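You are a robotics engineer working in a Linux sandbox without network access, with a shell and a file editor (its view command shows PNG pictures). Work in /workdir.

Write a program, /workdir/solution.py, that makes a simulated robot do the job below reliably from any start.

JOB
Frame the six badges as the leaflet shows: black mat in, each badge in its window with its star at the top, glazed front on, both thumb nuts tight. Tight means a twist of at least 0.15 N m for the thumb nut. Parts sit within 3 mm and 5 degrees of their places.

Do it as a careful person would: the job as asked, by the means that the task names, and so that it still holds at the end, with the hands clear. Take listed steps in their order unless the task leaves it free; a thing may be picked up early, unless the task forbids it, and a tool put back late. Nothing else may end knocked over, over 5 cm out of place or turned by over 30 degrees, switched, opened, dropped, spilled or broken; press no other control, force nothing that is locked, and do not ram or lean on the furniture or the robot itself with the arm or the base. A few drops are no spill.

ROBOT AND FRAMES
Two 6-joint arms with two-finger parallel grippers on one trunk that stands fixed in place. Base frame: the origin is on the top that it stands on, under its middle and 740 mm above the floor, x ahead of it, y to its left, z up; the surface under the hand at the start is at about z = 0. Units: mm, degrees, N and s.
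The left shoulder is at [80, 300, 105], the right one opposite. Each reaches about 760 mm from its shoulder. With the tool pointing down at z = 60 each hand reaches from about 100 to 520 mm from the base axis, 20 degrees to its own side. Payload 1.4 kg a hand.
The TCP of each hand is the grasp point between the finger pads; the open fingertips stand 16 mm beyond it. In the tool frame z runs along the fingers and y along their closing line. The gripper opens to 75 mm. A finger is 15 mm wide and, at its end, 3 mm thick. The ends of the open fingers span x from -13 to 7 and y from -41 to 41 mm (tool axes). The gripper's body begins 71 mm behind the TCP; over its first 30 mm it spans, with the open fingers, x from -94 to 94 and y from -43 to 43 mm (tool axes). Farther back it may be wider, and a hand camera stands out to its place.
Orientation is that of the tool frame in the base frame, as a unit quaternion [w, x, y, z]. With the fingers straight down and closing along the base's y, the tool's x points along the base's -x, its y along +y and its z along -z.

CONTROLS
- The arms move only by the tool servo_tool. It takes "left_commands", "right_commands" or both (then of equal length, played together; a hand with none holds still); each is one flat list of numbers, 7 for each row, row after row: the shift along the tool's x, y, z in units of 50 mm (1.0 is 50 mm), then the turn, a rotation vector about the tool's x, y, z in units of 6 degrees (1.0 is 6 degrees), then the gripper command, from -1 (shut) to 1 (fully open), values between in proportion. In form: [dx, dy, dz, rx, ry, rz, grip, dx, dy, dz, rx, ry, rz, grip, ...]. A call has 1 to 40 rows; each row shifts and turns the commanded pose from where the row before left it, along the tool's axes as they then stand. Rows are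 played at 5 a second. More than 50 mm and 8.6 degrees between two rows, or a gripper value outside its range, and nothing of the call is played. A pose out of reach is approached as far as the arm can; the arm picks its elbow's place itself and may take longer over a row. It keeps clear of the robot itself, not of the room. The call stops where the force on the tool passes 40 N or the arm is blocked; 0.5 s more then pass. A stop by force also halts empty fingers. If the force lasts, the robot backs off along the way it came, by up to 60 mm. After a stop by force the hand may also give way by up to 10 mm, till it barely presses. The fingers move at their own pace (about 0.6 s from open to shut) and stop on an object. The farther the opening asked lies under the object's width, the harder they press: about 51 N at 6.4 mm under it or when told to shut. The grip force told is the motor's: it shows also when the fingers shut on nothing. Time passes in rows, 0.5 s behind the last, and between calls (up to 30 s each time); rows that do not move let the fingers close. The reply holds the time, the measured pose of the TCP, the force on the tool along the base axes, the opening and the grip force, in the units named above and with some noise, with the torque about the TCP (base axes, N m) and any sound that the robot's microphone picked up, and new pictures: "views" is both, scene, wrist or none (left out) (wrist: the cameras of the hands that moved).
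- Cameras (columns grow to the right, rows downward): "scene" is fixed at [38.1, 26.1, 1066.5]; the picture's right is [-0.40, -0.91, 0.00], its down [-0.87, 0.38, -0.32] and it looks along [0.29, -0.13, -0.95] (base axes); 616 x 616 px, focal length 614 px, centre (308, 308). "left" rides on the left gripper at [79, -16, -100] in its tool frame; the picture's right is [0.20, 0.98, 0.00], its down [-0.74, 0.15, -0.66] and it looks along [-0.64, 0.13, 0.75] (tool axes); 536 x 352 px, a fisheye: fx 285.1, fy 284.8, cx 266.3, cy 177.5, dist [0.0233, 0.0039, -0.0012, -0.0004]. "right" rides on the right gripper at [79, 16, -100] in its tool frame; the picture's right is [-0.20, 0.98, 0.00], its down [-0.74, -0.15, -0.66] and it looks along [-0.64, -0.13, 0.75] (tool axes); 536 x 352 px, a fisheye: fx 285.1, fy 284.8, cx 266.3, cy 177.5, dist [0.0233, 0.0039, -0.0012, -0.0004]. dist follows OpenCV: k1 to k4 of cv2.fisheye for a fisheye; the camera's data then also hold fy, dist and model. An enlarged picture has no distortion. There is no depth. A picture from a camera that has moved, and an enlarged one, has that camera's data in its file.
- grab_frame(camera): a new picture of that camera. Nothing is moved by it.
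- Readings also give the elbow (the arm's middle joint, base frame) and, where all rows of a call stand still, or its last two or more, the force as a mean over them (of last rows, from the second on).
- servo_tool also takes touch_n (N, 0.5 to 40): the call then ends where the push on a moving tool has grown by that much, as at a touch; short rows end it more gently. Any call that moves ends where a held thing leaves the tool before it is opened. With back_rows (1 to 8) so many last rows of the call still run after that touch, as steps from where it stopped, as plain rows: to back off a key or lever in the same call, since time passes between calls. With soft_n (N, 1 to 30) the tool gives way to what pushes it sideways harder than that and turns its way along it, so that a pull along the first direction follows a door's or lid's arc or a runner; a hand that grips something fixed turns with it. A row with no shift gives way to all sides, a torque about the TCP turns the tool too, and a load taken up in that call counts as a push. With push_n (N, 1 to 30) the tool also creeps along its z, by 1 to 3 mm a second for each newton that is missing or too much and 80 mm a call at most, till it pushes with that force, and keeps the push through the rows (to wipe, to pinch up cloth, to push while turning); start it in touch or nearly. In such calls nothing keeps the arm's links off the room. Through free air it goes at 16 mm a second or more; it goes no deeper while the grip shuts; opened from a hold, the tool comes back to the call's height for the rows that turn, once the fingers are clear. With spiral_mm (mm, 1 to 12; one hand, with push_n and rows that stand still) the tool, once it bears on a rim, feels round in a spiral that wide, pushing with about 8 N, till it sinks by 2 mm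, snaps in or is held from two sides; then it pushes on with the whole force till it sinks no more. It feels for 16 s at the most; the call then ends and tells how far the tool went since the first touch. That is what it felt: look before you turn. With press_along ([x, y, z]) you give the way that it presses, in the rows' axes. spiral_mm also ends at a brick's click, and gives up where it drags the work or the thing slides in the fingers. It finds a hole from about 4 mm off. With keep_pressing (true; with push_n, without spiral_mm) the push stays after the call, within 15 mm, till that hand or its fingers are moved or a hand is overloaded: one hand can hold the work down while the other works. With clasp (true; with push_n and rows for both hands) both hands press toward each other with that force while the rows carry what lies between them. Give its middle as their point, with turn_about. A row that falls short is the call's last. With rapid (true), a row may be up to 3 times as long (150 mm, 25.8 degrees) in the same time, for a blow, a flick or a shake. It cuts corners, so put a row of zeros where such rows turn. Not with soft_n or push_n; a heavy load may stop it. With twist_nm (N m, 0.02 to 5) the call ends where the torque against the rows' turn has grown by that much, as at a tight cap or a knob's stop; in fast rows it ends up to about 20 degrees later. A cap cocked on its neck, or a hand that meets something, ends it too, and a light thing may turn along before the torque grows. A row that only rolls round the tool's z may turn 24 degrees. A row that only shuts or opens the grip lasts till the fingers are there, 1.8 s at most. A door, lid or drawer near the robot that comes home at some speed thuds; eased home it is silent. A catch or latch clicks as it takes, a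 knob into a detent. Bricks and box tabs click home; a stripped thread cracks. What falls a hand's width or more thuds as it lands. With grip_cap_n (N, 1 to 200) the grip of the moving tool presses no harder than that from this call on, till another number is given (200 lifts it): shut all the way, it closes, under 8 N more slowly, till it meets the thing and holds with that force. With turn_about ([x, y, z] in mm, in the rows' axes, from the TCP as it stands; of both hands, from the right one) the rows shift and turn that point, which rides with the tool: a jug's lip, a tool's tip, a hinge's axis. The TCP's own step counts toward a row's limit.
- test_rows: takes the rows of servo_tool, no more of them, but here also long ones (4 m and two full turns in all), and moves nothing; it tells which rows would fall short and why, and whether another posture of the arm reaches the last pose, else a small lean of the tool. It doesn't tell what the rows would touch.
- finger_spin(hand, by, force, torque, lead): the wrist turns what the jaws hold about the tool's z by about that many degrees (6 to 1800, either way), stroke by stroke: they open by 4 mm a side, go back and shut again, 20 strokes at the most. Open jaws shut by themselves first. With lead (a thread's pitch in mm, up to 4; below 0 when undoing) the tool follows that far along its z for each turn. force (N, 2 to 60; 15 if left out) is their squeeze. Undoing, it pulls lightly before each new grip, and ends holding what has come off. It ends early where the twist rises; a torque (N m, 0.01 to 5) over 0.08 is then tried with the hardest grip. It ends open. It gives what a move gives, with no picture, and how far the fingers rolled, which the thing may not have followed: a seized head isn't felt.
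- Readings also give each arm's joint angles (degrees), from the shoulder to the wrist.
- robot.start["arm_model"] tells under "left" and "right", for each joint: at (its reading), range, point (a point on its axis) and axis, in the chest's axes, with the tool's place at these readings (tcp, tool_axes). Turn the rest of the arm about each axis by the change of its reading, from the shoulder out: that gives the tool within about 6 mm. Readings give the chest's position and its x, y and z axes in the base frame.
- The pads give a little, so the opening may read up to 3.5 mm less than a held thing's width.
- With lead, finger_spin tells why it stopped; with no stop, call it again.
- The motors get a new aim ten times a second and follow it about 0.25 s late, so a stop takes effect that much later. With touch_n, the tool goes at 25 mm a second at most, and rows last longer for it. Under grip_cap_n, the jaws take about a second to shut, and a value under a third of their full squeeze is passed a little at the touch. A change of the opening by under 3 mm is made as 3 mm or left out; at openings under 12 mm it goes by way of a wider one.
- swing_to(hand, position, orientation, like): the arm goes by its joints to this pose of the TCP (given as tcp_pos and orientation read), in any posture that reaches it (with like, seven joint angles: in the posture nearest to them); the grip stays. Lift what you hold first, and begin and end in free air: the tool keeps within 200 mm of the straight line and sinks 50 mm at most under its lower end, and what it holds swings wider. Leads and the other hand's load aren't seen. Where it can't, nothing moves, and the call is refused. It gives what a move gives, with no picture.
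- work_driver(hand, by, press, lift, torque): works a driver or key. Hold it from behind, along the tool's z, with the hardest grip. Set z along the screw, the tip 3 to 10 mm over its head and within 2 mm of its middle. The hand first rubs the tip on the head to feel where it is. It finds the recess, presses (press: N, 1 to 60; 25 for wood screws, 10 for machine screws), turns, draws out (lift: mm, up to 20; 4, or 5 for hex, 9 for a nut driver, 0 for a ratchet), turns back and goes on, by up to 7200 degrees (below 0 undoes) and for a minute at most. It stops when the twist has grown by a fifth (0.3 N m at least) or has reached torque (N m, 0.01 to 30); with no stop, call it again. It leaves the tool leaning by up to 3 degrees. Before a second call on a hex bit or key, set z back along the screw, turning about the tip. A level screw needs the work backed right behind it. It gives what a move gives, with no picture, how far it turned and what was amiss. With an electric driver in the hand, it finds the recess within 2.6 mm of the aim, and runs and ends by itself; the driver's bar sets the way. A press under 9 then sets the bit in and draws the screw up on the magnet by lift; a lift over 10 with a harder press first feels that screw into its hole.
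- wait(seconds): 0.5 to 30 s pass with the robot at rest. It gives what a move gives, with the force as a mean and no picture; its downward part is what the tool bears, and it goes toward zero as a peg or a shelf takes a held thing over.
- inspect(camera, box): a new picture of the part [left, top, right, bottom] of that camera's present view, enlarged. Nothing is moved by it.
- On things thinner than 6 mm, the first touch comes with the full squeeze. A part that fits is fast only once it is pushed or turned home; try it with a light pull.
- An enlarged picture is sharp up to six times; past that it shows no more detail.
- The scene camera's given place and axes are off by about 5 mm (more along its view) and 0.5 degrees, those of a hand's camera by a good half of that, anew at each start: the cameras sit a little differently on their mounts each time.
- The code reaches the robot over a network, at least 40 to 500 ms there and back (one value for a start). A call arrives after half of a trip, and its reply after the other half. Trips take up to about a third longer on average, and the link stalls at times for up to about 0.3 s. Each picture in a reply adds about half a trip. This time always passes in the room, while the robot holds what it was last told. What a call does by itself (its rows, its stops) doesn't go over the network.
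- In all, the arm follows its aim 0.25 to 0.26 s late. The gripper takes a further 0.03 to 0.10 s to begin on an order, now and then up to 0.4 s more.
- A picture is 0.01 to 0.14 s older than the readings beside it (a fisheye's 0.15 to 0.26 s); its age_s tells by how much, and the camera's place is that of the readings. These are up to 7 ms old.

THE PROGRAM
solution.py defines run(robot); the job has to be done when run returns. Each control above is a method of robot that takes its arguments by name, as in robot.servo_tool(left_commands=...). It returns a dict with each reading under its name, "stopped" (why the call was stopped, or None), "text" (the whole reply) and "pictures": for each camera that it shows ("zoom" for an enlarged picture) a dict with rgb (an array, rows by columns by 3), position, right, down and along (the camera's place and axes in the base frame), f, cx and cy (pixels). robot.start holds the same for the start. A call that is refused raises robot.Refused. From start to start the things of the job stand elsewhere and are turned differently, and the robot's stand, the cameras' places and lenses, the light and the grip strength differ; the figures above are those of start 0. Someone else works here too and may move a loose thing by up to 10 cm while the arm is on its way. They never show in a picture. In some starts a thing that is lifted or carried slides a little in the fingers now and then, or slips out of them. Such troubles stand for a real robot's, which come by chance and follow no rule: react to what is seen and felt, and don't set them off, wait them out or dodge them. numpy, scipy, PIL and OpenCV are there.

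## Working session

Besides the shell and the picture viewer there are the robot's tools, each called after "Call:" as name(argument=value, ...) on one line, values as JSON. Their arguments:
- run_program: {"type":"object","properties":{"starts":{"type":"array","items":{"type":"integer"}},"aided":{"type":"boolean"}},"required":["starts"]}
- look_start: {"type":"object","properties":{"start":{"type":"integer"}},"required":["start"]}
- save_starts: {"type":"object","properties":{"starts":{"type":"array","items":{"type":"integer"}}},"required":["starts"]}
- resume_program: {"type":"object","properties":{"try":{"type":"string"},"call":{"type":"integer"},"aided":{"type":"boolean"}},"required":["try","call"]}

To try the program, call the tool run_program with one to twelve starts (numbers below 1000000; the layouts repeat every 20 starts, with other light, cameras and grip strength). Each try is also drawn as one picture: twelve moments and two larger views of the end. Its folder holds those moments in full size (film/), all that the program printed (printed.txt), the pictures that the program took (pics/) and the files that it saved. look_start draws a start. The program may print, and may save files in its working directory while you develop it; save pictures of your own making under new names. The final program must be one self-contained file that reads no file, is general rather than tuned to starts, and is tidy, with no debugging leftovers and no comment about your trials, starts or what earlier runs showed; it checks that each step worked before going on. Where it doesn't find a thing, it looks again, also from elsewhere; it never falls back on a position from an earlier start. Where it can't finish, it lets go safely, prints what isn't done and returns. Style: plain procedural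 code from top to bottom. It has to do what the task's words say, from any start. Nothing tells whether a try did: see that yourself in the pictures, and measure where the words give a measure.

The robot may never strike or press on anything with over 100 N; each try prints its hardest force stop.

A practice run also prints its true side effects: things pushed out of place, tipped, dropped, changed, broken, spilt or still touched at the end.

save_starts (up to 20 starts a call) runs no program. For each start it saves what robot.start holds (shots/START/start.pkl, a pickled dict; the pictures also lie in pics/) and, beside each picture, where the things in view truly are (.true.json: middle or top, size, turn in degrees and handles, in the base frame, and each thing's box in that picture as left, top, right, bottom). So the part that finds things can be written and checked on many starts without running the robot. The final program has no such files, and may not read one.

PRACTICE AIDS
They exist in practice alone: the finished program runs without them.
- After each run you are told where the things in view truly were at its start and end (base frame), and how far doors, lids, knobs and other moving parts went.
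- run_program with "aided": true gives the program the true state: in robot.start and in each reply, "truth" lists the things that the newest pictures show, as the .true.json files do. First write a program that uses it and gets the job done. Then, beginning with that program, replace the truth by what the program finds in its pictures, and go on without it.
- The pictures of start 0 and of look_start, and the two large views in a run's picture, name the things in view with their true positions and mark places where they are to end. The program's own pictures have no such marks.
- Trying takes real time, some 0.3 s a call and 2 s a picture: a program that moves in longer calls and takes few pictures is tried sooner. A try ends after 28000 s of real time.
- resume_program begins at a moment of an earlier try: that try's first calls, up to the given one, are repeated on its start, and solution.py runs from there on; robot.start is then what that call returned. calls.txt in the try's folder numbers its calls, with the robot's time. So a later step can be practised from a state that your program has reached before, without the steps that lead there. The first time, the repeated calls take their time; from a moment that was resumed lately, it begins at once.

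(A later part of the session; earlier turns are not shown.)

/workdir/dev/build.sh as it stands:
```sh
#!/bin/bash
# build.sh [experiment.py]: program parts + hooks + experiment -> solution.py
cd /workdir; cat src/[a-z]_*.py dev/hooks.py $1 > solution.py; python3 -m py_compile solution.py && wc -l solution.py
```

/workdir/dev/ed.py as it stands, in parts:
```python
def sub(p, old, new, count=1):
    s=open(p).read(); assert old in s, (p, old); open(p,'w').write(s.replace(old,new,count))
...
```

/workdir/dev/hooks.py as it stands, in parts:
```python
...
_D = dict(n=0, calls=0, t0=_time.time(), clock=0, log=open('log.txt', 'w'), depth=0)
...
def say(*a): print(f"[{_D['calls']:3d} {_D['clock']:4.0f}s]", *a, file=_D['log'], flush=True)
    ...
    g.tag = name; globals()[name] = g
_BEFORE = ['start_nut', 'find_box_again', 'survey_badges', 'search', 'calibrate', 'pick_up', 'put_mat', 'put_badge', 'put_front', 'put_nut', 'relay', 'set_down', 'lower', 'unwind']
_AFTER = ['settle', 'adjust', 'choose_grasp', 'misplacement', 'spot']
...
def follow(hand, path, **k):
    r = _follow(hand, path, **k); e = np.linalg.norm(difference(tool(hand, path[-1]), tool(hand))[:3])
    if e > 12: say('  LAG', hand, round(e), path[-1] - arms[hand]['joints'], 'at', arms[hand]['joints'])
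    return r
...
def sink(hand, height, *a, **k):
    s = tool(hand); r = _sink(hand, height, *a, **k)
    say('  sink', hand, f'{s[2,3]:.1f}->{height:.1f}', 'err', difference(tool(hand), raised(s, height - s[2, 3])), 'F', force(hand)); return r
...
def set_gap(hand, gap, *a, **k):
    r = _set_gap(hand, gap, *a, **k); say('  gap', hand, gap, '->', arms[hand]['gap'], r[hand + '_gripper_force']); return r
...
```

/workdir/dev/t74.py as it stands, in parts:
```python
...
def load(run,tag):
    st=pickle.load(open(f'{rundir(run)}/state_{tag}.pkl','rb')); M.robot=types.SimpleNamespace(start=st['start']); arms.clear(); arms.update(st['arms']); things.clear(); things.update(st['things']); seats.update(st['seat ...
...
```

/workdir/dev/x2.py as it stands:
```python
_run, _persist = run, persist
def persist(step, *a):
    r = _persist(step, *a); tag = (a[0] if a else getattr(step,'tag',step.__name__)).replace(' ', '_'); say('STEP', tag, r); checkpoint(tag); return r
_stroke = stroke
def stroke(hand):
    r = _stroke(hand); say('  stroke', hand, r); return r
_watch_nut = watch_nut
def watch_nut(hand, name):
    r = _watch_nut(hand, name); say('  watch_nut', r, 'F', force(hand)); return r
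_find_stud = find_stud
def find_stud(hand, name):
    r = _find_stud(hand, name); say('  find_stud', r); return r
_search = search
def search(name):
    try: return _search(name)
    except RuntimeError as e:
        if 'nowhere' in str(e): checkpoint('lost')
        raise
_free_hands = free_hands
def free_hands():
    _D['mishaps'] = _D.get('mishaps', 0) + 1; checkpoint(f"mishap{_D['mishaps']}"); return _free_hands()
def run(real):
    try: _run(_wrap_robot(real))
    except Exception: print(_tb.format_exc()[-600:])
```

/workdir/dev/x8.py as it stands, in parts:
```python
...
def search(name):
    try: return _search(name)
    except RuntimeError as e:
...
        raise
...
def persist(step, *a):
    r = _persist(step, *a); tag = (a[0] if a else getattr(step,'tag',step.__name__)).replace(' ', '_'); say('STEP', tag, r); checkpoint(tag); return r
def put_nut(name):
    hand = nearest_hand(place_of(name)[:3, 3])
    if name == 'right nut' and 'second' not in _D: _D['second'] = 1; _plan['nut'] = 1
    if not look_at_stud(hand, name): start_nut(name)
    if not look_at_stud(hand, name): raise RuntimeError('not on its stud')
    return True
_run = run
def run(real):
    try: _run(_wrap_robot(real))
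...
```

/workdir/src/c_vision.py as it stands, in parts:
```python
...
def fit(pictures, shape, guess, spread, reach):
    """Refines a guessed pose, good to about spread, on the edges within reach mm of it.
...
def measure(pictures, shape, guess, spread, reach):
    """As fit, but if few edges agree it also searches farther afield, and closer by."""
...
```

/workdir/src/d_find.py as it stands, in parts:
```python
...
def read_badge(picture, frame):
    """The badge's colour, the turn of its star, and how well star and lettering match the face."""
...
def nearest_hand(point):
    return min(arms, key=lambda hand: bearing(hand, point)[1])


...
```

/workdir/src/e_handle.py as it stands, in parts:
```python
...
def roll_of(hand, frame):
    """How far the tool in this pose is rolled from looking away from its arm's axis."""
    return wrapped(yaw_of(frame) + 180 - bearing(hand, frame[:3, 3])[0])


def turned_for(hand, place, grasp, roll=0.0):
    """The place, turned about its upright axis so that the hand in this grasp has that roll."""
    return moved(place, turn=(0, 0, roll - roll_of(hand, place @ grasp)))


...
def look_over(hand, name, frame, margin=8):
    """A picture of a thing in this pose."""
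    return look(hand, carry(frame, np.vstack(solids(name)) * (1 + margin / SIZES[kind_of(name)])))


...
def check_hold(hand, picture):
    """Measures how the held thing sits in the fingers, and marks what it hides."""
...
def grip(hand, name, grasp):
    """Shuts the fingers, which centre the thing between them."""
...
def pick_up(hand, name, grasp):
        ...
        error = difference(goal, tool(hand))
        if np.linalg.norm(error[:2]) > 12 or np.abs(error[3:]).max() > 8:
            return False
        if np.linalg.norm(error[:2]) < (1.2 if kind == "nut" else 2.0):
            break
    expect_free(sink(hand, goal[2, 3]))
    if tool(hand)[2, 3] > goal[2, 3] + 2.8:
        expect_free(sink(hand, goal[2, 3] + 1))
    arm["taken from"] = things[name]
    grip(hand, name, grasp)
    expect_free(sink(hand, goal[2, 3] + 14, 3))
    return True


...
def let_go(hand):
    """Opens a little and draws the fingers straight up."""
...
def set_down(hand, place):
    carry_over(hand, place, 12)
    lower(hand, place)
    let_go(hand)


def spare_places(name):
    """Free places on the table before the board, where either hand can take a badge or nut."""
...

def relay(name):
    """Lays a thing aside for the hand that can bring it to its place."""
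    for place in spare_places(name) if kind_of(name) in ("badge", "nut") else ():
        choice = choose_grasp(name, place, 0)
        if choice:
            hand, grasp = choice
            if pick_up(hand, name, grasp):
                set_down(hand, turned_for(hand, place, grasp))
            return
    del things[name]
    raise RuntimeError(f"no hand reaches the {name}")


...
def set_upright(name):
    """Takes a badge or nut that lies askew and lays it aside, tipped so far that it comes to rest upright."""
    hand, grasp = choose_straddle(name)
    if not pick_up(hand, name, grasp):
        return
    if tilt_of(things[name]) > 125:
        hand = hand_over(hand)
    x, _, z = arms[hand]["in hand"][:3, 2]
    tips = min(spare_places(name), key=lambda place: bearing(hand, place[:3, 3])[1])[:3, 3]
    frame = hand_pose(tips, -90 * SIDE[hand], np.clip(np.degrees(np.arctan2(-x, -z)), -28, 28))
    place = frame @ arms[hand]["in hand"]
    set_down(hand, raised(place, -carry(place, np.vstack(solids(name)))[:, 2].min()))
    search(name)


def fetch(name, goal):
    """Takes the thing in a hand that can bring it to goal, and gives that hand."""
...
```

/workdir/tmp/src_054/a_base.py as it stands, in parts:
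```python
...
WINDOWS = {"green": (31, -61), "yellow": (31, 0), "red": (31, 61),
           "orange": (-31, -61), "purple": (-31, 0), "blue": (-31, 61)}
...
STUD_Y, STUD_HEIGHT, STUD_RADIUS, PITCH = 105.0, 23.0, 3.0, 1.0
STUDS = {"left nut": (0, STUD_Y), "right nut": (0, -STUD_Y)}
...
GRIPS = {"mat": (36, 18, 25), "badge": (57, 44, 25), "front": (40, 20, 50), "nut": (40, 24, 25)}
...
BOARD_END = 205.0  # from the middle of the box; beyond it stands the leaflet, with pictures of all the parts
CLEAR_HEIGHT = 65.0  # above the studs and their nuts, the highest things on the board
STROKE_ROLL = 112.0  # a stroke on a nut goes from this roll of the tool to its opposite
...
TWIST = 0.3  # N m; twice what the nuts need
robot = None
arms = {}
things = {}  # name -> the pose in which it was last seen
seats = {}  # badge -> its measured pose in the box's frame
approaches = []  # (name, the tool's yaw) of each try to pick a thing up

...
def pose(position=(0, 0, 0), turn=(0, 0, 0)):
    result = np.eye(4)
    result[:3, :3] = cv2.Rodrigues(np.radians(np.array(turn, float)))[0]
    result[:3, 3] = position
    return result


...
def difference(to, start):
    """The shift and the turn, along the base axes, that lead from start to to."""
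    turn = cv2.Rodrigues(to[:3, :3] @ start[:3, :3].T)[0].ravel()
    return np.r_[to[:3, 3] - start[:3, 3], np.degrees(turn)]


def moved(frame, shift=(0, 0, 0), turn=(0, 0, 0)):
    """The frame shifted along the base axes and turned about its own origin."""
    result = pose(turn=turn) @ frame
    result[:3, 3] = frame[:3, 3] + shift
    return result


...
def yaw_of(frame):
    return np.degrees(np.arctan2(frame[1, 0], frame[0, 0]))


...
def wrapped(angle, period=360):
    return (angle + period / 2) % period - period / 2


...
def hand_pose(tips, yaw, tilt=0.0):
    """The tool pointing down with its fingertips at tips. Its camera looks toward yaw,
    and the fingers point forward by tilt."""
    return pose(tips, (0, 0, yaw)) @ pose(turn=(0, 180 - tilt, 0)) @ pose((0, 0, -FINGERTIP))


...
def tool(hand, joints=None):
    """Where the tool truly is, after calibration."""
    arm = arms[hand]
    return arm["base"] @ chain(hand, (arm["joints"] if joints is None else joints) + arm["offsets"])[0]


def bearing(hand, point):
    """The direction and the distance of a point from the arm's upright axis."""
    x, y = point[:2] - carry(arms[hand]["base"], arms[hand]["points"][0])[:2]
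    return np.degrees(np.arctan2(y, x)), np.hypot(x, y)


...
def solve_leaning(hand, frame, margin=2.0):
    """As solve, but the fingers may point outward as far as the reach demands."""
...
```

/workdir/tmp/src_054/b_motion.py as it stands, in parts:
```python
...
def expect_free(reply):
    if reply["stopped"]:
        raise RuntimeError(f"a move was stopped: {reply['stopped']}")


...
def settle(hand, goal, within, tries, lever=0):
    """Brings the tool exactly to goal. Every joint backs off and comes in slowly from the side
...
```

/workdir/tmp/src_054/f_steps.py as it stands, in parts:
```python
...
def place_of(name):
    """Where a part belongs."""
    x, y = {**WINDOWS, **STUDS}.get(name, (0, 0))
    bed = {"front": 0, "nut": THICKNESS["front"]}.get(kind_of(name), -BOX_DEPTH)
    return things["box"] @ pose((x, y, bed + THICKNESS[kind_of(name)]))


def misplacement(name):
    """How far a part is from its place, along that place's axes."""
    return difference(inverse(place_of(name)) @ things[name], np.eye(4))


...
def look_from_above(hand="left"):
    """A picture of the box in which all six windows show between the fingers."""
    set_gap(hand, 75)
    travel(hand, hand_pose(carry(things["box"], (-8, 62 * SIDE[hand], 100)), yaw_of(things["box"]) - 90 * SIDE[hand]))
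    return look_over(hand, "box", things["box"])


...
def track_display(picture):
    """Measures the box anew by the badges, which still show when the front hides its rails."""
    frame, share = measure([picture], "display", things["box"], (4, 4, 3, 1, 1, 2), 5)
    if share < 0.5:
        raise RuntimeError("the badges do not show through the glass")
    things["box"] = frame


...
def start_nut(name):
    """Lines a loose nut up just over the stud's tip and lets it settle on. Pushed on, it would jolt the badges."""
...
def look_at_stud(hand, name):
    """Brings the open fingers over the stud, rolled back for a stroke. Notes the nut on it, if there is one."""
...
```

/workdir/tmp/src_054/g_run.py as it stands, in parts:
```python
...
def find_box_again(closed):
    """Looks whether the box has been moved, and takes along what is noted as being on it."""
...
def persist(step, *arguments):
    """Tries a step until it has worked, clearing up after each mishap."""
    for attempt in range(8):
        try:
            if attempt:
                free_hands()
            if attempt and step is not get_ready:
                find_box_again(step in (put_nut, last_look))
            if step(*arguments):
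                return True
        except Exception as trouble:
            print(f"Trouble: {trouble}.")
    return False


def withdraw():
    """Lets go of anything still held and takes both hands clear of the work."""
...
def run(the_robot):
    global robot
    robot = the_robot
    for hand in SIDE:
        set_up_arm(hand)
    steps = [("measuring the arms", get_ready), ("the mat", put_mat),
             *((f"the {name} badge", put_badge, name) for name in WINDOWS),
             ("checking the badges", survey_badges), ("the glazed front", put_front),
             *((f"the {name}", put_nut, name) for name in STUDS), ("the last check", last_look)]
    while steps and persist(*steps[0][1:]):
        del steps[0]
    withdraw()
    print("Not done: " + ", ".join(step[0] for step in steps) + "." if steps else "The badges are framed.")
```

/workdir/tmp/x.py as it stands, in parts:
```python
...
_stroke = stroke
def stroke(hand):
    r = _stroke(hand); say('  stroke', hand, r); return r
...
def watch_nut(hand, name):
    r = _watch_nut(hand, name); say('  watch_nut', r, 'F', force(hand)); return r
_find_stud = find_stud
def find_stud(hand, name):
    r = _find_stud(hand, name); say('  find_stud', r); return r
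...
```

```bash
cd /workdir; pkill -f t93.py; rm -rf tmp/src_057; cp -r src tmp/src_057; cat dev/ed.py; python3 - <<'EOF'
import sys; sys.path.insert(0,'dev')
from ed import *
sub(A,'CLEAR_HEIGHT = 65.0','CLEAR_HEIGHT = 71.0')
sub(A,'''seats = {}  # badge -> its measured pose in the box's frame
''','''homes = {}  # name -> the pose from which it was first taken
seats = {}  # badge -> its measured pose in the box's frame
crooked = []  # the badges that did not show upright through the glass
''')
sub(H,'''    arm["taken from"] = things[name]
''','''    arm["taken from"] = things[name]
    homes.setdefault(name, things[name])
''')
sub(H,'''def relay(name):''','''def nearest_spare_place(hand, name):
    return min(spare_places(name), key=lambda place: bearing(hand, place[:3, 3])[1])


def relay(name):''')
sub(H,'''    tips = min(spare_places(name), key=lambda place: bearing(hand, place[:3, 3])[1])[:3, 3]
''','''    tips = nearest_spare_place(hand, name)[:3, 3]
''')
s=open(F).read()
a=s.index('def stroke(hand):'); b=s.index('def find_stud(hand, name):')
s=s[:a]+s[b:]
a=s.index('def put_nut(name):')
s=s[:a]+'''def put_nut(name):
    hand = nearest_hand(place_of(name)[:3, 3])
    if look_at_stud(hand, name):
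        return True
    start_nut(name)
    if not look_at_stud(hand, name):
        raise RuntimeError(f"the {name} is not on its stud")
    return True


def screw(hand, roll, **options):
    """Turns the gripped nut along its thread until the hand has this roll."""
    start = tool(hand)
    turns = np.linspace(0, roll - roll_of(hand, start), 31)[1:]
    path = [solve_leaning(hand, moved(start, (0, 0, PITCH * turn / 360), (0, 0, turn))) for turn in turns]
    return follow(hand, path, **options)


def stroke(hand):
    """Turns the gripped nut clockwise and opens. Gives the angle at which it was tight, or None."""
    start = tool(hand)
    reply = screw(hand, -STROKE_ROLL, twist_nm=TWIST)
    set_gap(hand, 44)
    if reply["stopped"] and "torque" in reply["stopped"]:
        return abs(wrapped(yaw_of(start) - yaw_of(tool(hand))))
    return expect_free(reply)


def tighten(name):
    """Runs a nut down its stud, until two strokes in a row end on the full twist."""
    hand, grasp, was_tight = nearest_hand(place_of(name)[:3, 3]), hand_pose((0, 0, -8), 0), False
    put_nut(name)
    for _ in range(16):
        settle(hand, turned_for(hand, things[name], grasp, STROKE_ROLL) @ grasp, 1.5, 3)
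        set_gap(hand, 0, 40)
        if abs(arms[hand]["gap"] - GRIPS["nut"][1]) > 4:
            raise RuntimeError(f"the fingers missed the {name}")
        angle = stroke(hand)
        if was_tight and angle is not None and angle < 60:
            return misplacement(name)[2] < 2.5
        was_tight = angle is not None
        if not look_at_stud(hand, name):
            raise RuntimeError(f"the {name} is not on its stud")
    return False


def shows_upright(name, picture, limit):
    """The glass pales the colours, so the badge in that window is measured by its white print alone."""
    spread = (4, 4, 3, 3, 3, 6)
    frame, share = measure([picture], "ring", place_of(name), spread, 4)
    _, turn, match = read_badge(picture, frame)
    things[name] = fit([picture], "badge", frame @ pose(turn=(0, 0, turn)), spread, 0.8)[0]
    error = misplacement(name)
    return min(share, match) > 0.4 and np.linalg.norm(error[:2]) < 3 and abs(error[5]) < limit


def look_through_glass(limit):
    """Notes which badges do not show upright within limit, looking from both sides if need be."""
    doubtful = list(WINDOWS)
    for hand in arms:
        if doubtful:
            track_display(look_from_above(hand))
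            doubtful = [name for name in doubtful
                        if not shows_upright(name, look_over(hand, name, place_of(name), 14), limit)]
    crooked[:] = doubtful
    return True


# ---------------------------------------------------------------- opening the frame again for a jolted badge

def take_off_nut(name):
    """Turns a nut that has only been started back out of the thread, and lays it aside."""
    hand, grasp = nearest_hand(place_of(name)[:3, 3]), hand_pose((0, 0, -9), 0)
    if not look_at_stud(hand, name):
        return True
    things["nut"] = turned_for(hand, things.pop(name), grasp, STROKE_ROLL - 60)
    settle(hand, things["nut"] @ grasp, 1.0, 3)
    arms[hand]["taken from"] = turned_for(hand, nearest_spare_place(hand, "nut"), grasp)
    grip(hand, "nut", grasp)
    expect_free(screw(hand, STROKE_ROLL))
    height = tool(hand)[2, 3]
    expect_free(sink(hand, height + 8))
    if watch_nut(hand, name)[2] < 9.5:
        sink(hand, height)
        let_go(hand)
        raise RuntimeError(f"the {name} is still on its thread")
    set_down(hand, arms[hand]["taken from"])
    things[name] = things.pop("nut")
    return True


def take_off_front():
    """Draws the front straight up off the studs and lays it back where it first lay."""
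    hand = fetch("front", homes["front"])
    expect_free(sink(hand, tool(hand)[2, 3] + STUD_HEIGHT, 3))
    check_hold(hand, look_over(hand, "front", tool(hand) @ arms[hand]["in hand"]))
    set_down(hand, homes["front"])
    search("front")
    return np.linalg.norm(difference(things["front"], homes["front"])[:2]) < 30


'''
open(F,'w').write(s)
sub(G,'find_box_again(step in (put_nut, last_look))','find_box_again(step in (put_nut, tighten, look_through_glass, take_off_nut))')
s=open(G).read(); a=s.index('    steps = [("measuring')
s=s[:a]+'''    closing = [("checking the badges", survey_badges), ("the glazed front", put_front),
               *((f"the {name}", put_nut, name) for name in STUDS), ("the check before tightening", look_through_glass, 4)]
    opening = [*((f"taking off the {name}", take_off_nut, name) for name in STUDS),
               ("taking off the front", take_off_front)]
    steps = [("measuring the arms", get_ready), ("the mat", put_mat),
             *((f"the {name} badge", put_badge, name) for name in WINDOWS), *closing,
             *((f"tightening the {name}", tighten, name) for name in STUDS), ("the last check", look_through_glass, 5)]
    reopenings = 2
    while steps and persist(*steps[0][1:]):
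        if steps.pop(0) is closing[-1] and crooked and reopenings:
            print(f"Opening the frame again, for these badges: {', '.join(crooked)}.")
            steps[:0], reopenings = opening + closing, reopenings - 1
    withdraw()
    undone = [step[0] for step in steps] + [f"setting the {name} badge upright" for name in crooked]
    print(f"Not done: {', '.join(undone)}." if undone else "The badges are framed.")
'''
open(G,'w').write(s)
EOF
cat src/[a-z]_*.py > tmp/f.py; python3 dev/lint.py tmp/f.py; awk 'length>120' tmp/f.py; cat dev/x8.py | head -60; grep -h misplacement runs/051_start20[1246]/log.txt | tail -n 400 | grep -E "green|yellow|red|orange|purple|blue" | tail -12
```

```text
def sub(p, old, new, count=1):
    s=open(p).read(); assert old in s, (p, old); open(p,'w').write(s.replace(old,new,count))
def between(p, a, b, new):
    s=open(p).read(); i=s.index(a); j=s.index(b,i) if b else len(s); open(p,'w').write(s[:i]+new+s[j:])
A,B,C,D,H,F,G=['/workdir/src/'+n+'.py' for n in 'a_base b_motion c_vision d_find e_handle f_steps g_run'.split()]
unused top: ['run']
misfits unused [] undefined ['hand', 'tips', 'views', 'arm', 'usual'] shadows []
               *((f"the {name}", put_nut, name) for name in STUDS), ("the check before tightening", look_through_glass, 4)]
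# stress test: the whole flow with induced drops; nuts only started
def truth(*words):
    r = robot.grab_frame(camera='scene')
    t = r.get('truth', []); t = t.get('things', t) if isinstance(t, dict) else t
    for t in t:
        if any(w in t['name'] for w in words): say('TRUTH', t['name'], t['centre'], 'yaw', t['yaw'], 'tilt', t['tilt'])
for _n in ['hand_over', 'set_upright']:
    _BEFORE.append(_n); _trace(_n)
_rng = np.random.default_rng(int(_os.getcwd().split('start')[-1]))
_plan = {'mat': int(_rng.random() < .6), 'front': int(_rng.random() < .75), 'nut': 2}
for _n in _rng.choice(list(WINDOWS), 2, replace=False): _plan[_n] = 1
_carry_over = carry_over
def carry_over(hand, goal, height, within=2.0):
    name = arms[hand]['held']
    if not _plan.get(name) or height == 12 or _D.get('off'): return _carry_over(hand, goal, height, within)
    _plan[name] -= 1; share = _rng.uniform(.15, 1.35); tilt = 0
    if share > 1: _carry_over(hand, goal @ pose((*_rng.uniform(-7, 7, 2), 0), (0, 0, _rng.uniform(-5, 5))), height)
    else:
        start, end = tool(hand), raised(goal, height) @ inverse(arms[hand]['in hand'])
        mid = moved(start, difference(end, start)[:3] * share, (0, 0, share * wrapped(yaw_of(end) - yaw_of(start))))
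        mid = raised(mid, CLEAR_HEIGHT + underhang(hand, mid) - mid[2, 3])
        if kind_of(name) in ('badge', 'nut') and _rng.random() < .5:
            for tilt in (_rng.uniform(45, 80), 55, 45, 30, 0):
                trial = hand_pose(np.r_[mid[:2, 3], 75 + max(0, tilt - 50) * 1.8], bearing(hand, mid[:3, 3])[0], tilt)
                if solve(hand, trial, 6) is not None: mid = trial; break
        travel(hand, mid)
    set_gap(hand, arms[hand]['gap'] + 10); set_gap(hand, 0, 25)
    say('DROP', name, f'share {share:.2f} tilt {tilt:.0f} at', tool(hand)[:3, 3]); _D['dropped'] = name
    raise RuntimeError('induced drop')
_free_hands = free_hands
def free_hands():
    _D['mishaps'] = _D.get('mishaps', 0) + 1; checkpoint(f"mishap{_D['mishaps']}"); _free_hands()
    if 'dropped' in _D: truth(_D.pop('dropped'))
_search = search
def search(name):
    try: return _search(name)
    except RuntimeError as e:
        if 'nowhere' in str(e): checkpoint("lost"); raise SystemExit(str(e))
        raise
_persist = persist
def persist(step, *a):
    r = _persist(step, *a); tag = (a[0] if a else getattr(step,'tag',step.__name__)).replace(' ', '_'); say('STEP', tag, r); checkpoint(tag); return r
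def put_nut(name):
    hand = nearest_hand(place_of(name)[:3, 3])
    if name == 'right nut' and 'second' not in _D: _D['second'] = 1; _plan['nut'] = 1
    if not look_at_stud(hand, name): start_nut(name)
    if not look_at_stud(hand, name): raise RuntimeError('not on its stud')
    return True
_run = run
def run(real):
    try: _run(_wrap_robot(real))
    except BaseException: print(_tb.format_exc()[-600:])
[586 1477s]   misplacement orange -> [ 0.3  -0.85 -0.14 -0.14 -0.53  0.04]
[588 1477s]   misplacement blue -> [ 0.59 -0.78 -0.4  -0.12 -0.53  0.14]
[601 1516s]   misplacement green -> [-0.14 -0.04  0.43 -0.12 -0.54  0.18]
[602 1516s]   misplacement yellow -> [ 0.28  0.02  0.13 -0.13 -0.53 -0.1 ]
[603 1516s]   misplacement red -> [ 0.09  0.15  0.1  -0.1  -0.55  1.42]
[604 1516s]   misplacement orange -> [ 0.34 -0.9  -0.11 -0.16 -0.55  0.1 ]
[606 1516s]   misplacement blue -> [ 0.69 -0.79 -0.13 -0.26 -0.58  0.16]
[619 1553s]   misplacement green -> [-0.17 -0.06  0.47 -0.1  -0.53  0.2 ]
[620 1553s]   misplacement yellow -> [ 0.23  0.17  0.57 -0.19 -0.54 -0.04]
[621 1553s]   misplacement red -> [ 0.06  0.1   0.2  -0.12 -0.54  1.4 ]
[622 1553s]   misplacement orange -> [ 0.29 -0.92 -0.12 -0.14 -0.54  0.06]
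[624 1553s]   misplacement blue -> [ 0.59 -0.94 -0.58 -0.21 -0.5   0.12]
```

```bash
cd /workdir; python3 - <<'EOF'
import sys; sys.path.insert(0,'dev')
from ed import *
sub(G,'''               *((f"the {name}", put_nut, name) for name in STUDS), ("the check before tightening", look_through_glass, 4)]''','''               *((f"the {name}", put_nut, name) for name in STUDS), ("checking again", look_through_glass, 4)]''')
for f in ('dev/x2.py','dev/x8.py'):
    sub(f,"tag = (a[0] if a else getattr(step,'tag',step.__name__)).replace(' ', '_')","tag = '_'.join([getattr(step,'tag',step.__name__), *map(str, a)]).replace(' ', '_') + str(_D.get('round', ''))")
sub('dev/hooks.py',"'lower', 'unwind']","'lower', 'unwind', 'tighten', 'take_off_nut', 'take_off_front', 'look_through_glass']")
EOF
cat > dev/x15.py <<'EOF'
# forced reopenings; nuts only started
def truth(*words):
    r = robot.grab_frame(camera='scene')
    t = r.get('truth', []); t = t.get('things', t) if isinstance(t, dict) else t
    say('TRUTH', ' | '.join(f"{t['name'].split()[0]} {t['centre']} {t['yaw']} {t['tilt']}" for t in t if any(w in t['name'] for w in words)))
_ltg = look_through_glass
def look_through_glass(limit):
    r = _ltg(limit); say('CROOKED', crooked)
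    if limit == 4 and _D.get('round', 0) < 2:
        _D['round'] = _D.get('round', 0) + 1; _D['force'] = list(WINDOWS)[(int(_os.getcwd().split('start')[-1]) + 3 * _D['round']) % 6]
        crooked[:] = [_D['force']]
    return r
_badge_is_in = badge_is_in
def badge_is_in(name):
    if _D.get('force') == name: _D['force'] = None; return False
    return _badge_is_in(name)
_tof = take_off_front
def take_off_front():
    r = _tof(); truth('badge', 'box', 'front', 'nut', 'mat'); return r
def tighten(name): return True
EOF
cat dev/x2.py dev/x15.py > tmp/x.py; dev/build.sh tmp/x.py; python3 - <<'EOF'
import json,glob
for s in range(20):
    j=json.load(open(f'/workdir/shots/{s}/pics/000_scene.true.json'))['things']
    print(s,[t['centre'][:2] for t in j if t['name']=='shadow box'],end='; ')
EOF
```

```text
1865 solution.py
0 [[342.0, 10.0]]; 1 [[292.0, 10.0]]; 2 [[342.0, 60.0]]; 3 [[342.0, 160.0]]; 4 [[342.0, 60.0]]; 5 [[342.0, 160.0]]; 6 [[342.0, 10.0]]; 7 [[292.0, 60.0]]; 8 [[342.0, 60.0]]; 9 [[342.0, 160.0]]; 10 [[342.0, 10.0]]; 11 [[292.0, 60.0]]; 12 [[342.0, 60.0]]; 13 [[292.0, 60.0]]; 14 [[342.0, 60.0]]; 15 [[342.0, 60.0]]; 16 [[342.0, 60.0]]; 17 [[342.0, 60.0]]; 18 [[342.0, 60.0]]; 19 [[342.0, 60.0]]; 
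```

Call:
run_program(starts=[240,241,242,243,245,247,248,251], aided=true)

```text
start 240: the program ran to its end; ended at 1843 s after 903 calls; force stops 0; side effects: none; picture: runs/059_start240/film.png
truly, at the start (base frame, mm): window mat middle [459.0, -252.0, 21.0], turned -90.0 degrees; glazed front middle [439.0, 268.0, 27.0], turned -90.0 degrees; red souvenir badge middle [275.0, -252.0, 20.0], turned -55.0 degrees; yellow souvenir badge middle [345.0, -322.0, 20.0], turned -140.0 degrees; green souvenir badge middle [275.0, -182.0, 20.0], turned -70.0 degrees; blue souvenir badge middle [345.0, -182.0, 20.0], turned -115.0 degrees; purple souvenir badge middle [275.0, -322.0, 20.0], turned -30.0 degrees; orange souvenir badge middle [345.0, -252.0, 20.0], turned -130.0 degrees; thumb nut middle [292.0, 225.0, 16.0], turned -90.0 degrees; thumb nut middle [292.0, 305.0, 16.0], turned -90.0 degrees; badge frame work board middle [387.0, 10.0, 10.0], turned -90.0 degrees; shadow box middle [342.0, 10.0, 30.0], turned -90.0 degrees; badge frame leaflet middle [647.0, 21.0, 133.0], turned -89.0 degrees
truly, at the end (base frame, mm): window mat middle [342.0, 9.0, 17.0], turned -89.0 degrees; glazed front middle [342.0, 10.0, 35.0], turned -89.0 degrees; red souvenir badge middle [372.0, 71.0, 19.0], turned -90.0 degrees; yellow souvenir badge middle [373.0, 10.0, 19.0], turned -89.0 degrees; green souvenir badge middle [373.0, -51.0, 19.0], turned -89.0 degrees; blue souvenir badge middle [310.0, 70.0, 19.0], turned -88.0 degrees; purple souvenir badge middle [311.0, 10.0, 19.0], turned -90.0 degrees; orange souvenir badge middle [311.0, -51.0, 19.0], turned -90.0 degrees; thumb nut middle [341.0, 115.0, 55.0], turned 60.0 degrees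; thumb nut middle [343.0, -95.0, 55.0], turned -116.0 degrees; shadow box middle [342.0, 10.0, 30.0], turned -89.0 degrees; badge frame work board middle [387.0, 10.0, 10.0], turned -90.0 degrees
Opening the frame again, for these badges: orange.
Trouble: a move was stopped: stopped in row 5 (right hand): the held thing left the tool; the commanded pose is now the measured one.
Trouble: the left hand does not see the nut in the other.
Opening the frame again, for these badges: green.
Trouble: the nut has shifted in the hand.
Trouble: a move was stopped: stopped in row 39 (left hand): the held thing left the tool; the commanded pose is now the measured one.
The badges are framed.

start 241: the program ran to its end; ended at 2532 s after 1259 calls; force stops 0; side effects: none; picture: runs/059_start241/film.png
truly, at the start (base frame, mm): window mat middle [409.0, -252.0, 21.0], turned -90.0 degrees; glazed front middle [389.0, 268.0, 27.0], turned -90.0 degrees; red souvenir badge middle [225.0, -252.0, 20.0], turned -55.0 degrees; yellow souvenir badge middle [295.0, -322.0, 20.0], turned -140.0 degrees; green souvenir badge middle [225.0, -182.0, 20.0], turned -70.0 degrees; blue souvenir badge middle [295.0, -182.0, 20.0], turned -115.0 degrees; purple souvenir badge middle [225.0, -322.0, 20.0], turned -30.0 degrees; orange souvenir badge middle [295.0, -252.0, 20.0], turned -130.0 degrees; thumb nut middle [242.0, 225.0, 16.0], turned -90.0 degrees; thumb nut middle [242.0, 305.0, 16.0], turned -90.0 degrees; badge frame work board middle [337.0, 10.0, 10.0], turned -90.0 degrees; shadow box middle [292.0, 10.0, 30.0], turned -90.0 degrees; badge frame leaflet middle [597.0, 37.0, 133.0], turned -91.0 degrees
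truly, at the end (base frame, mm): window mat middle [292.0, 11.0, 17.0], turned -89.0 degrees; glazed front middle [292.0, 11.0, 35.0], turned -90.0 degrees; red souvenir badge middle [322.0, 72.0, 19.0], turned -89.0 degrees; yellow souvenir badge middle [322.0, 11.0, 19.0], turned -89.0 degrees; green souvenir badge middle [323.0, -51.0, 19.0], turned -90.0 degrees; blue souvenir badge middle [260.0, 71.0, 19.0], turned -89.0 degrees; purple souvenir badge middle [261.0, 10.0, 19.0], turned -89.0 degrees; orange souvenir badge middle [261.0, -51.0, 19.0], turned -89.0 degrees; thumb nut middle [291.0, 115.0, 55.0], turned 55.0 degrees; thumb nut middle [293.0, -95.0, 55.0], turned -100.0 degrees; shadow box middle [292.0, 10.0, 30.0], turned -89.0 degrees; badge frame work board middle [337.0, 10.0, 10.0], turned -90.0 degrees
Trouble: the right nut could not be lined up with its stud.
Opening the frame again, for these badges: purple.
Trouble: the nut has shifted in the hand.
Opening the frame again, for these badges: yellow.
Trouble: the nut is not where it was.
Trouble: the fingers missed the nut.
Trouble: the fingers missed the nut.
Trouble: the fingers missed the nut.
Trouble: the fingers missed the nut.
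Trouble: a move was stopped: stopped in row 6 (left hand): the held thing left the tool; the commanded pose is now the measured one.
The badges are framed.

start 242: the program ran to its end; ended at 1842 s after 964 calls; force stops 0; side effects: none; picture: runs/059_start242/film.png
truly, at the start (base frame, mm): window mat middle [459.0, -202.0, 21.0], turned -90.0 degrees; glazed front middle [439.0, 318.0, 27.0], turned -90.0 degrees; red souvenir badge middle [275.0, -202.0, 20.0], turned -55.0 degrees; yellow souvenir badge middle [345.0, -272.0, 20.0], turned -140.0 degrees; green souvenir badge middle [275.0, -132.0, 20.0], turned -70.0 degrees; blue souvenir badge middle [345.0, -132.0, 20.0], turned -115.0 degrees; purple souvenir badge middle [275.0, -272.0, 20.0], turned -30.0 degrees; orange souvenir badge middle [345.0, -202.0, 20.0], turned -130.0 degrees; thumb nut middle [292.0, 275.0, 16.0], turned -90.0 degrees; thumb nut middle [292.0, 355.0, 16.0], turned -90.0 degrees; badge frame work board middle [387.0, 60.0, 10.0], turned -90.0 degrees; shadow box middle [342.0, 60.0, 30.0], turned -90.0 degrees; badge frame leaflet middle [649.0, 7.0, 133.0], turned -90.0 degrees
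truly, at the end (base frame, mm): window mat middle [342.0, 61.0, 17.0], turned -90.0 degrees; glazed front middle [343.0, 60.0, 35.0], turned -89.0 degrees; blue souvenir badge middle [310.0, 121.0, 19.0], turned -90.0 degrees; purple souvenir badge middle [311.0, 61.0, 19.0], turned -90.0 degrees; thumb nut middle [343.0, -45.0, 55.0], turned -11.0 degrees; thumb nut middle [341.0, 165.0, 55.0], turned 96.0 degrees; shadow box middle [342.0, 60.0, 30.0], turned -89.0 degrees; badge frame work board middle [387.0, 60.0, 10.0], turned -90.0 degrees
Trouble: the right nut is not on its stud.
Opening the frame again, for these badges: blue.
Opening the frame again, for these badges: red.
The badges are framed.

start 243: the program ran to its end; ended at 2038 s after 931 calls; force stops 0; side effects: none; picture: runs/059_start243/film.png
truly, at the start (base frame, mm): window mat middle [459.0, -102.0, 21.0], turned -90.0 degrees; glazed front middle [439.0, 418.0, 27.0], turned -90.0 degrees; red souvenir badge middle [275.0, -102.0, 20.0], turned -55.0 degrees; yellow souvenir badge middle [345.0, -172.0, 20.0], turned -140.0 degrees; green souvenir badge middle [275.0, -32.0, 20.0], turned -70.0 degrees; blue souvenir badge middle [345.0, -32.0, 20.0], turned -115.0 degrees; purple souvenir badge middle [275.0, -172.0, 20.0], turned -30.0 degrees; orange souvenir badge middle [345.0, -102.0, 20.0], turned -130.0 degrees; thumb nut middle [292.0, 375.0, 16.0], turned -90.0 degrees; thumb nut middle [292.0, 455.0, 16.0], turned -90.0 degrees; badge frame work board middle [387.0, 160.0, 10.0], turned -90.0 degrees; shadow box middle [342.0, 160.0, 30.0], turned -90.0 degrees; badge frame leaflet middle [644.0, 150.0, 133.0], turned -91.0 degrees
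truly, at the end (base frame, mm): window mat middle [342.0, 159.0, 17.0], turned -90.0 degrees; glazed front middle [342.0, 160.0, 35.0], turned -90.0 degrees; red souvenir badge middle [374.0, 221.0, 19.0], turned -87.0 degrees; yellow souvenir badge middle [372.0, 159.0, 19.0], turned -89.0 degrees; green souvenir badge middle [373.0, 99.0, 19.0], turned -94.0 degrees; blue souvenir badge middle [311.0, 220.0, 19.0], turned -89.0 degrees; purple souvenir badge middle [312.0, 159.0, 19.0], turned -88.0 degrees; orange souvenir badge middle [311.0, 98.0, 19.0], turned -89.0 degrees; thumb nut middle [342.0, 264.0, 55.0], turned 62.0 degrees; thumb nut middle [342.0, 54.0, 55.0], turned 119.0 degrees; shadow box middle [342.0, 159.0, 30.0], turned -90.0 degrees; badge frame work board middle [387.0, 160.0, 10.0], turned -90.0 degrees; badge frame leaflet middle [644.0, 150.0, 133.0], turned -91.0 degrees
Opening the frame again, for these badges: green.
Trouble: the right nut is not on its stud.
Opening the frame again, for these badges: orange.
The badges are framed.

start 245: the program ran to its end; ended at 1768 s after 805 calls; force stops 0; side effects: none; picture: runs/059_start245/film.png
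truly, at the start (base frame, mm): window mat middle [459.0, -102.0, 21.0], turned -90.0 degrees; glazed front middle [439.0, 418.0, 27.0], turned -90.0 degrees; red souvenir badge middle [275.0, -102.0, 20.0], turned -55.0 degrees; yellow souvenir badge middle [345.0, -172.0, 20.0], turned -140.0 degrees; green souvenir badge middle [275.0, -32.0, 20.0], turned -70.0 degrees; blue souvenir badge middle [345.0, -32.0, 20.0], turned -115.0 degrees; purple souvenir badge middle [275.0, -172.0, 20.0], turned -30.0 degrees; orange souvenir badge middle [345.0, -102.0, 20.0], turned -130.0 degrees; thumb nut middle [292.0, 375.0, 16.0], turned -90.0 degrees; thumb nut middle [292.0, 455.0, 16.0], turned -90.0 degrees; badge frame work board middle [387.0, 160.0, 10.0], turned -90.0 degrees; shadow box middle [342.0, 160.0, 30.0], turned -90.0 degrees; badge frame leaflet middle [642.0, 160.0, 133.0], turned -90.0 degrees
truly, at the end (base frame, mm): window mat middle [343.0, 161.0, 17.0], turned -89.0 degrees; glazed front middle [343.0, 160.0, 35.0], turned -89.0 degrees; red souvenir badge middle [373.0, 222.0, 19.0], turned -89.0 degrees; yellow souvenir badge middle [373.0, 161.0, 19.0], turned -90.0 degrees; green souvenir badge middle [375.0, 100.0, 19.0], turned -89.0 degrees; blue souvenir badge middle [312.0, 221.0, 19.0], turned -90.0 degrees; purple souvenir badge middle [312.0, 161.0, 19.0], turned -91.0 degrees; orange souvenir badge middle [313.0, 99.0, 19.0], turned -90.0 degrees; thumb nut middle [341.0, 265.0, 55.0], turned -19.0 degrees; thumb nut middle [343.0, 55.0, 55.0], turned 19.0 degrees; shadow box middle [342.0, 160.0, 30.0], turned -89.0 degrees; badge frame work board middle [387.0, 160.0, 10.0], turned -90.0 degrees; badge frame leaflet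 middle [642.0, 160.0, 133.0], turned -90.0 degrees
Opening the frame again, for these badges: red.
Opening the frame again, for these badges: blue.
The badges are framed.

start 247: the program ran to its end; ended at 1629 s after 832 calls; force stops 0; side effects: none; picture: runs/059_start247/film.png
truly, at the start (base frame, mm): window mat middle [409.0, -202.0, 21.0], turned -90.0 degrees; glazed front middle [389.0, 318.0, 27.0], turned -90.0 degrees; red souvenir badge middle [225.0, -202.0, 20.0], turned -55.0 degrees; yellow souvenir badge middle [295.0, -272.0, 20.0], turned -140.0 degrees; green souvenir badge middle [225.0, -132.0, 20.0], turned -70.0 degrees; blue souvenir badge middle [295.0, -132.0, 20.0], turned -115.0 degrees; purple souvenir badge middle [225.0, -272.0, 20.0], turned -30.0 degrees; orange souvenir badge middle [295.0, -202.0, 20.0], turned -130.0 degrees; thumb nut middle [242.0, 275.0, 16.0], turned -90.0 degrees; thumb nut middle [242.0, 355.0, 16.0], turned -90.0 degrees; badge frame work board middle [337.0, 60.0, 10.0], turned -90.0 degrees; shadow box middle [292.0, 60.0, 30.0], turned -90.0 degrees; badge frame leaflet middle [592.0, 60.0, 133.0], turned -90.0 degrees
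truly, at the end (base frame, mm): window mat middle [292.0, 61.0, 17.0], turned -89.0 degrees; glazed front middle [293.0, 60.0, 35.0], turned -89.0 degrees; red souvenir badge middle [323.0, 123.0, 19.0], turned -90.0 degrees; yellow souvenir badge middle [323.0, 62.0, 19.0], turned -90.0 degrees; green souvenir badge middle [324.0, 0.0, 19.0], turned -88.0 degrees; blue souvenir badge middle [261.0, 123.0, 19.0], turned -89.0 degrees; purple souvenir badge middle [261.0, 61.0, 19.0], turned -88.0 degrees; orange souvenir badge middle [263.0, 1.0, 19.0], turned -89.0 degrees; thumb nut middle [294.0, -45.0, 55.0], turned 35.0 degrees; thumb nut middle [291.0, 165.0, 55.0], turned -48.0 degrees; shadow box middle [292.0, 60.0, 30.0], turned -89.0 degrees; badge frame work board middle [337.0, 60.0, 10.0], turned -90.0 degrees
Opening the frame again, for these badges: purple.
Opening the frame again, for these badges: yellow.
The badges are framed.

start 248: the program ran to its end; ended at 2069 s after 1058 calls; force stops 0; side effects: none; picture: runs/059_start248/film.png
truly, at the start (base frame, mm): window mat middle [459.0, -202.0, 21.0], turned -90.0 degrees; glazed front middle [439.0, 318.0, 27.0], turned -90.0 degrees; red souvenir badge middle [275.0, -202.0, 20.0], turned -55.0 degrees; yellow souvenir badge middle [345.0, -272.0, 20.0], turned -140.0 degrees; green souvenir badge middle [275.0, -132.0, 20.0], turned -70.0 degrees; blue souvenir badge middle [345.0, -132.0, 20.0], turned -115.0 degrees; purple souvenir badge middle [275.0, -272.0, 20.0], turned -30.0 degrees; orange souvenir badge middle [345.0, -202.0, 20.0], turned -130.0 degrees; thumb nut middle [292.0, 275.0, 16.0], turned -90.0 degrees; thumb nut middle [292.0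, 355.0, 16.0], turned -90.0 degrees; badge frame work board middle [387.0, 60.0, 10.0], turned -90.0 degrees; shadow box middle [342.0, 60.0, 30.0], turned -90.0 degrees; badge frame leaflet middle [642.0, 60.0, 133.0], turned -90.0 degrees
truly, at the end (base frame, mm): window mat middle [343.0, 61.0, 17.0], turned -90.0 degrees; glazed front middle [343.0, 60.0, 35.0], turned -89.0 degrees; red souvenir badge middle [374.0, 122.0, 19.0], turned -89.0 degrees; yellow souvenir badge middle [374.0, 61.0, 19.0], turned -89.0 degrees; green souvenir badge middle [374.0, 0.0, 19.0], turned -90.0 degrees; blue souvenir badge middle [311.0, 123.0, 19.0], turned -88.0 degrees; purple souvenir badge middle [312.0, 61.0, 19.0], turned -88.0 degrees; orange souvenir badge middle [312.0, 0.0, 19.0], turned -90.0 degrees; thumb nut middle [341.0, 166.0, 55.0], turned 52.0 degrees; thumb nut middle [343.0, -44.0, 55.0], turned -152.0 degrees; shadow box middle [342.0, 61.0, 30.0], turned -89.0 degrees; badge frame work board middle [387.0, 61.0, 10.0], turned -90.0 degrees; lanyard peg middle [180.0, 777.0, 32.0], turned -90.0 degrees; lanyard peg middle [130.0, 777.0, 32.0], turned -90.0 degrees; drying block middle [155.0, 802.0, 8.0], turned -90.0 degrees
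Opening the frame again, for these badges: blue.
Trouble: the right nut is not on its stud.
Opening the frame again, for these badges: red.
The badges are framed.

start 251: the program ran to its end; ended at 1700 s after 858 calls; force stops 0; side effects: none; picture: runs/059_start251/film.png
truly, at the start (base frame, mm): window mat middle [409.0, -202.0, 21.0], turned -90.0 degrees; glazed front middle [389.0, 318.0, 27.0], turned -90.0 degrees; red souvenir badge middle [225.0, -202.0, 20.0], turned -55.0 degrees; yellow souvenir badge middle [295.0, -272.0, 20.0], turned -140.0 degrees; green souvenir badge middle [225.0, -132.0, 20.0], turned -70.0 degrees; blue souvenir badge middle [295.0, -132.0, 20.0], turned -115.0 degrees; purple souvenir badge middle [225.0, -272.0, 20.0], turned -30.0 degrees; orange souvenir badge middle [295.0, -202.0, 20.0], turned -130.0 degrees; thumb nut middle [242.0, 275.0, 16.0], turned -90.0 degrees; thumb nut middle [242.0, 355.0, 16.0], turned -90.0 degrees; badge frame work board middle [337.0, 60.0, 10.0], turned -90.0 degrees; shadow box middle [292.0, 60.0, 30.0], turned -90.0 degrees; badge frame leaflet middle [592.0, 60.0, 133.0], turned -90.0 degrees
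truly, at the end (base frame, mm): window mat middle [293.0, 59.0, 17.0], turned -89.0 degrees; glazed front middle [293.0, 60.0, 35.0], turned -89.0 degrees; green souvenir badge middle [324.0, -1.0, 19.0], turned -89.0 degrees; purple souvenir badge middle [262.0, 59.0, 19.0], turned -92.0 degrees; orange souvenir badge middle [263.0, -3.0, 19.0], turned -88.0 degrees; thumb nut middle [291.0, 165.0, 55.0], turned -98.0 degrees; thumb nut middle [294.0, -45.0, 55.0], turned -10.0 degrees; shadow box middle [292.0, 60.0, 30.0], turned -89.0 degrees; badge frame work board middle [337.0, 60.0, 10.0], turned -90.0 degrees; badge frame leaflet middle [592.0, 60.0, 133.0], turned -90.0 degrees
Trouble: a move was stopped: stopped in row 6 (right hand): the held thing left the tool; the commanded pose is now the measured one.
Opening the frame again, for these badges: red.
Trouble: a move was stopped: stopped in row 12 (right hand): the held thing left the tool; the commanded pose is now the measured one.
Opening the frame again, for these badges: blue.
The badges are framed.
```

```bash
cd /workdir; cat dev/lg.sh; grep -n "XX\|STEP\|CROOKED" runs/059_start241/log.txt | cut -c1-150 | sed -n 8,60p
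```

```text
#!/bin/bash
# lg.sh RUN_START FROM_PATTERN [N]: brief log
sed -n "/$2/,\$p" /workdir/runs/$1/log.txt | grep -vE ' gap | sink |  fit |  settle |grip .*None|> lower|misplacement|> look_again' | cut -c1-150 | head -${3:-40}
199:[196  404s] STEP put_badge_blue True
250:[234  459s] STEP survey_badges True
289:[267  528s] STEP put_front True
347:[314  609s] STEP put_nut_left_nut True
417:[401  802s] XX start_nut the right nut could not be lined up with its stud
469:[453  924s] STEP put_nut_right_nut True
490:[470  955s] CROOKED ['red', 'blue']
491:[470  955s] STEP look_through_glass_41 True
515:[490 1009s] STEP take_off_nut_left_nut1 True
530:[502 1042s] XX take_off_nut the nut has shifted in the hand
547:[519 1087s] STEP take_off_nut_right_nut1 True
575:[543 1138s] STEP take_off_front1 True
761:[693 1387s] STEP survey_badges1 True
796:[716 1431s] STEP put_front1 True
846:[755 1509s] STEP put_nut_left_nut1 True
996:[810 1621s] STEP put_nut_right_nut1 True
1008:[820 1636s] CROOKED []
1009:[820 1636s] STEP look_through_glass_42 True
1029:[836 1681s] STEP take_off_nut_left_nut2 True
1049:[856 1732s] STEP take_off_nut_right_nut2 True
1078:[880 1779s] STEP take_off_front2 True
1128:[920 1838s] STEP survey_badges2 True
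1170:[948 1895s] STEP put_front2 True
1202:[963 1926s] XX pick_up the nut is not where it was
1245:[987 1982s] XX pick_up the fingers missed the nut
1293:[1015 2042s] XX pick_up the fingers missed the nut
1343:[1042 2098s] XX pick_up the fingers missed the nut
1392:[1070 2152s] XX pick_up the fingers missed the nut
1424:[1093 2195s] XX start_nut a move was stopped: stopped in row 6 (left hand): the held thing left the tool; the commanded pose is now the measured 
1529:[1175 2375s] STEP put_nut_left_nut2 True
1724:[1238 2503s] STEP put_nut_right_nut2 True
1736:[1248 2516s] CROOKED []
1737:[1248 2516s] STEP look_through_glass_42 True
1739:[1248 2516s] STEP tighten_left_nut2 True
1741:[1248 2516s] STEP tighten_right_nut2 True
1752:[1257 2522s] CROOKED []
1753:[1257 2522s] STEP look_through_glass_52 True
```

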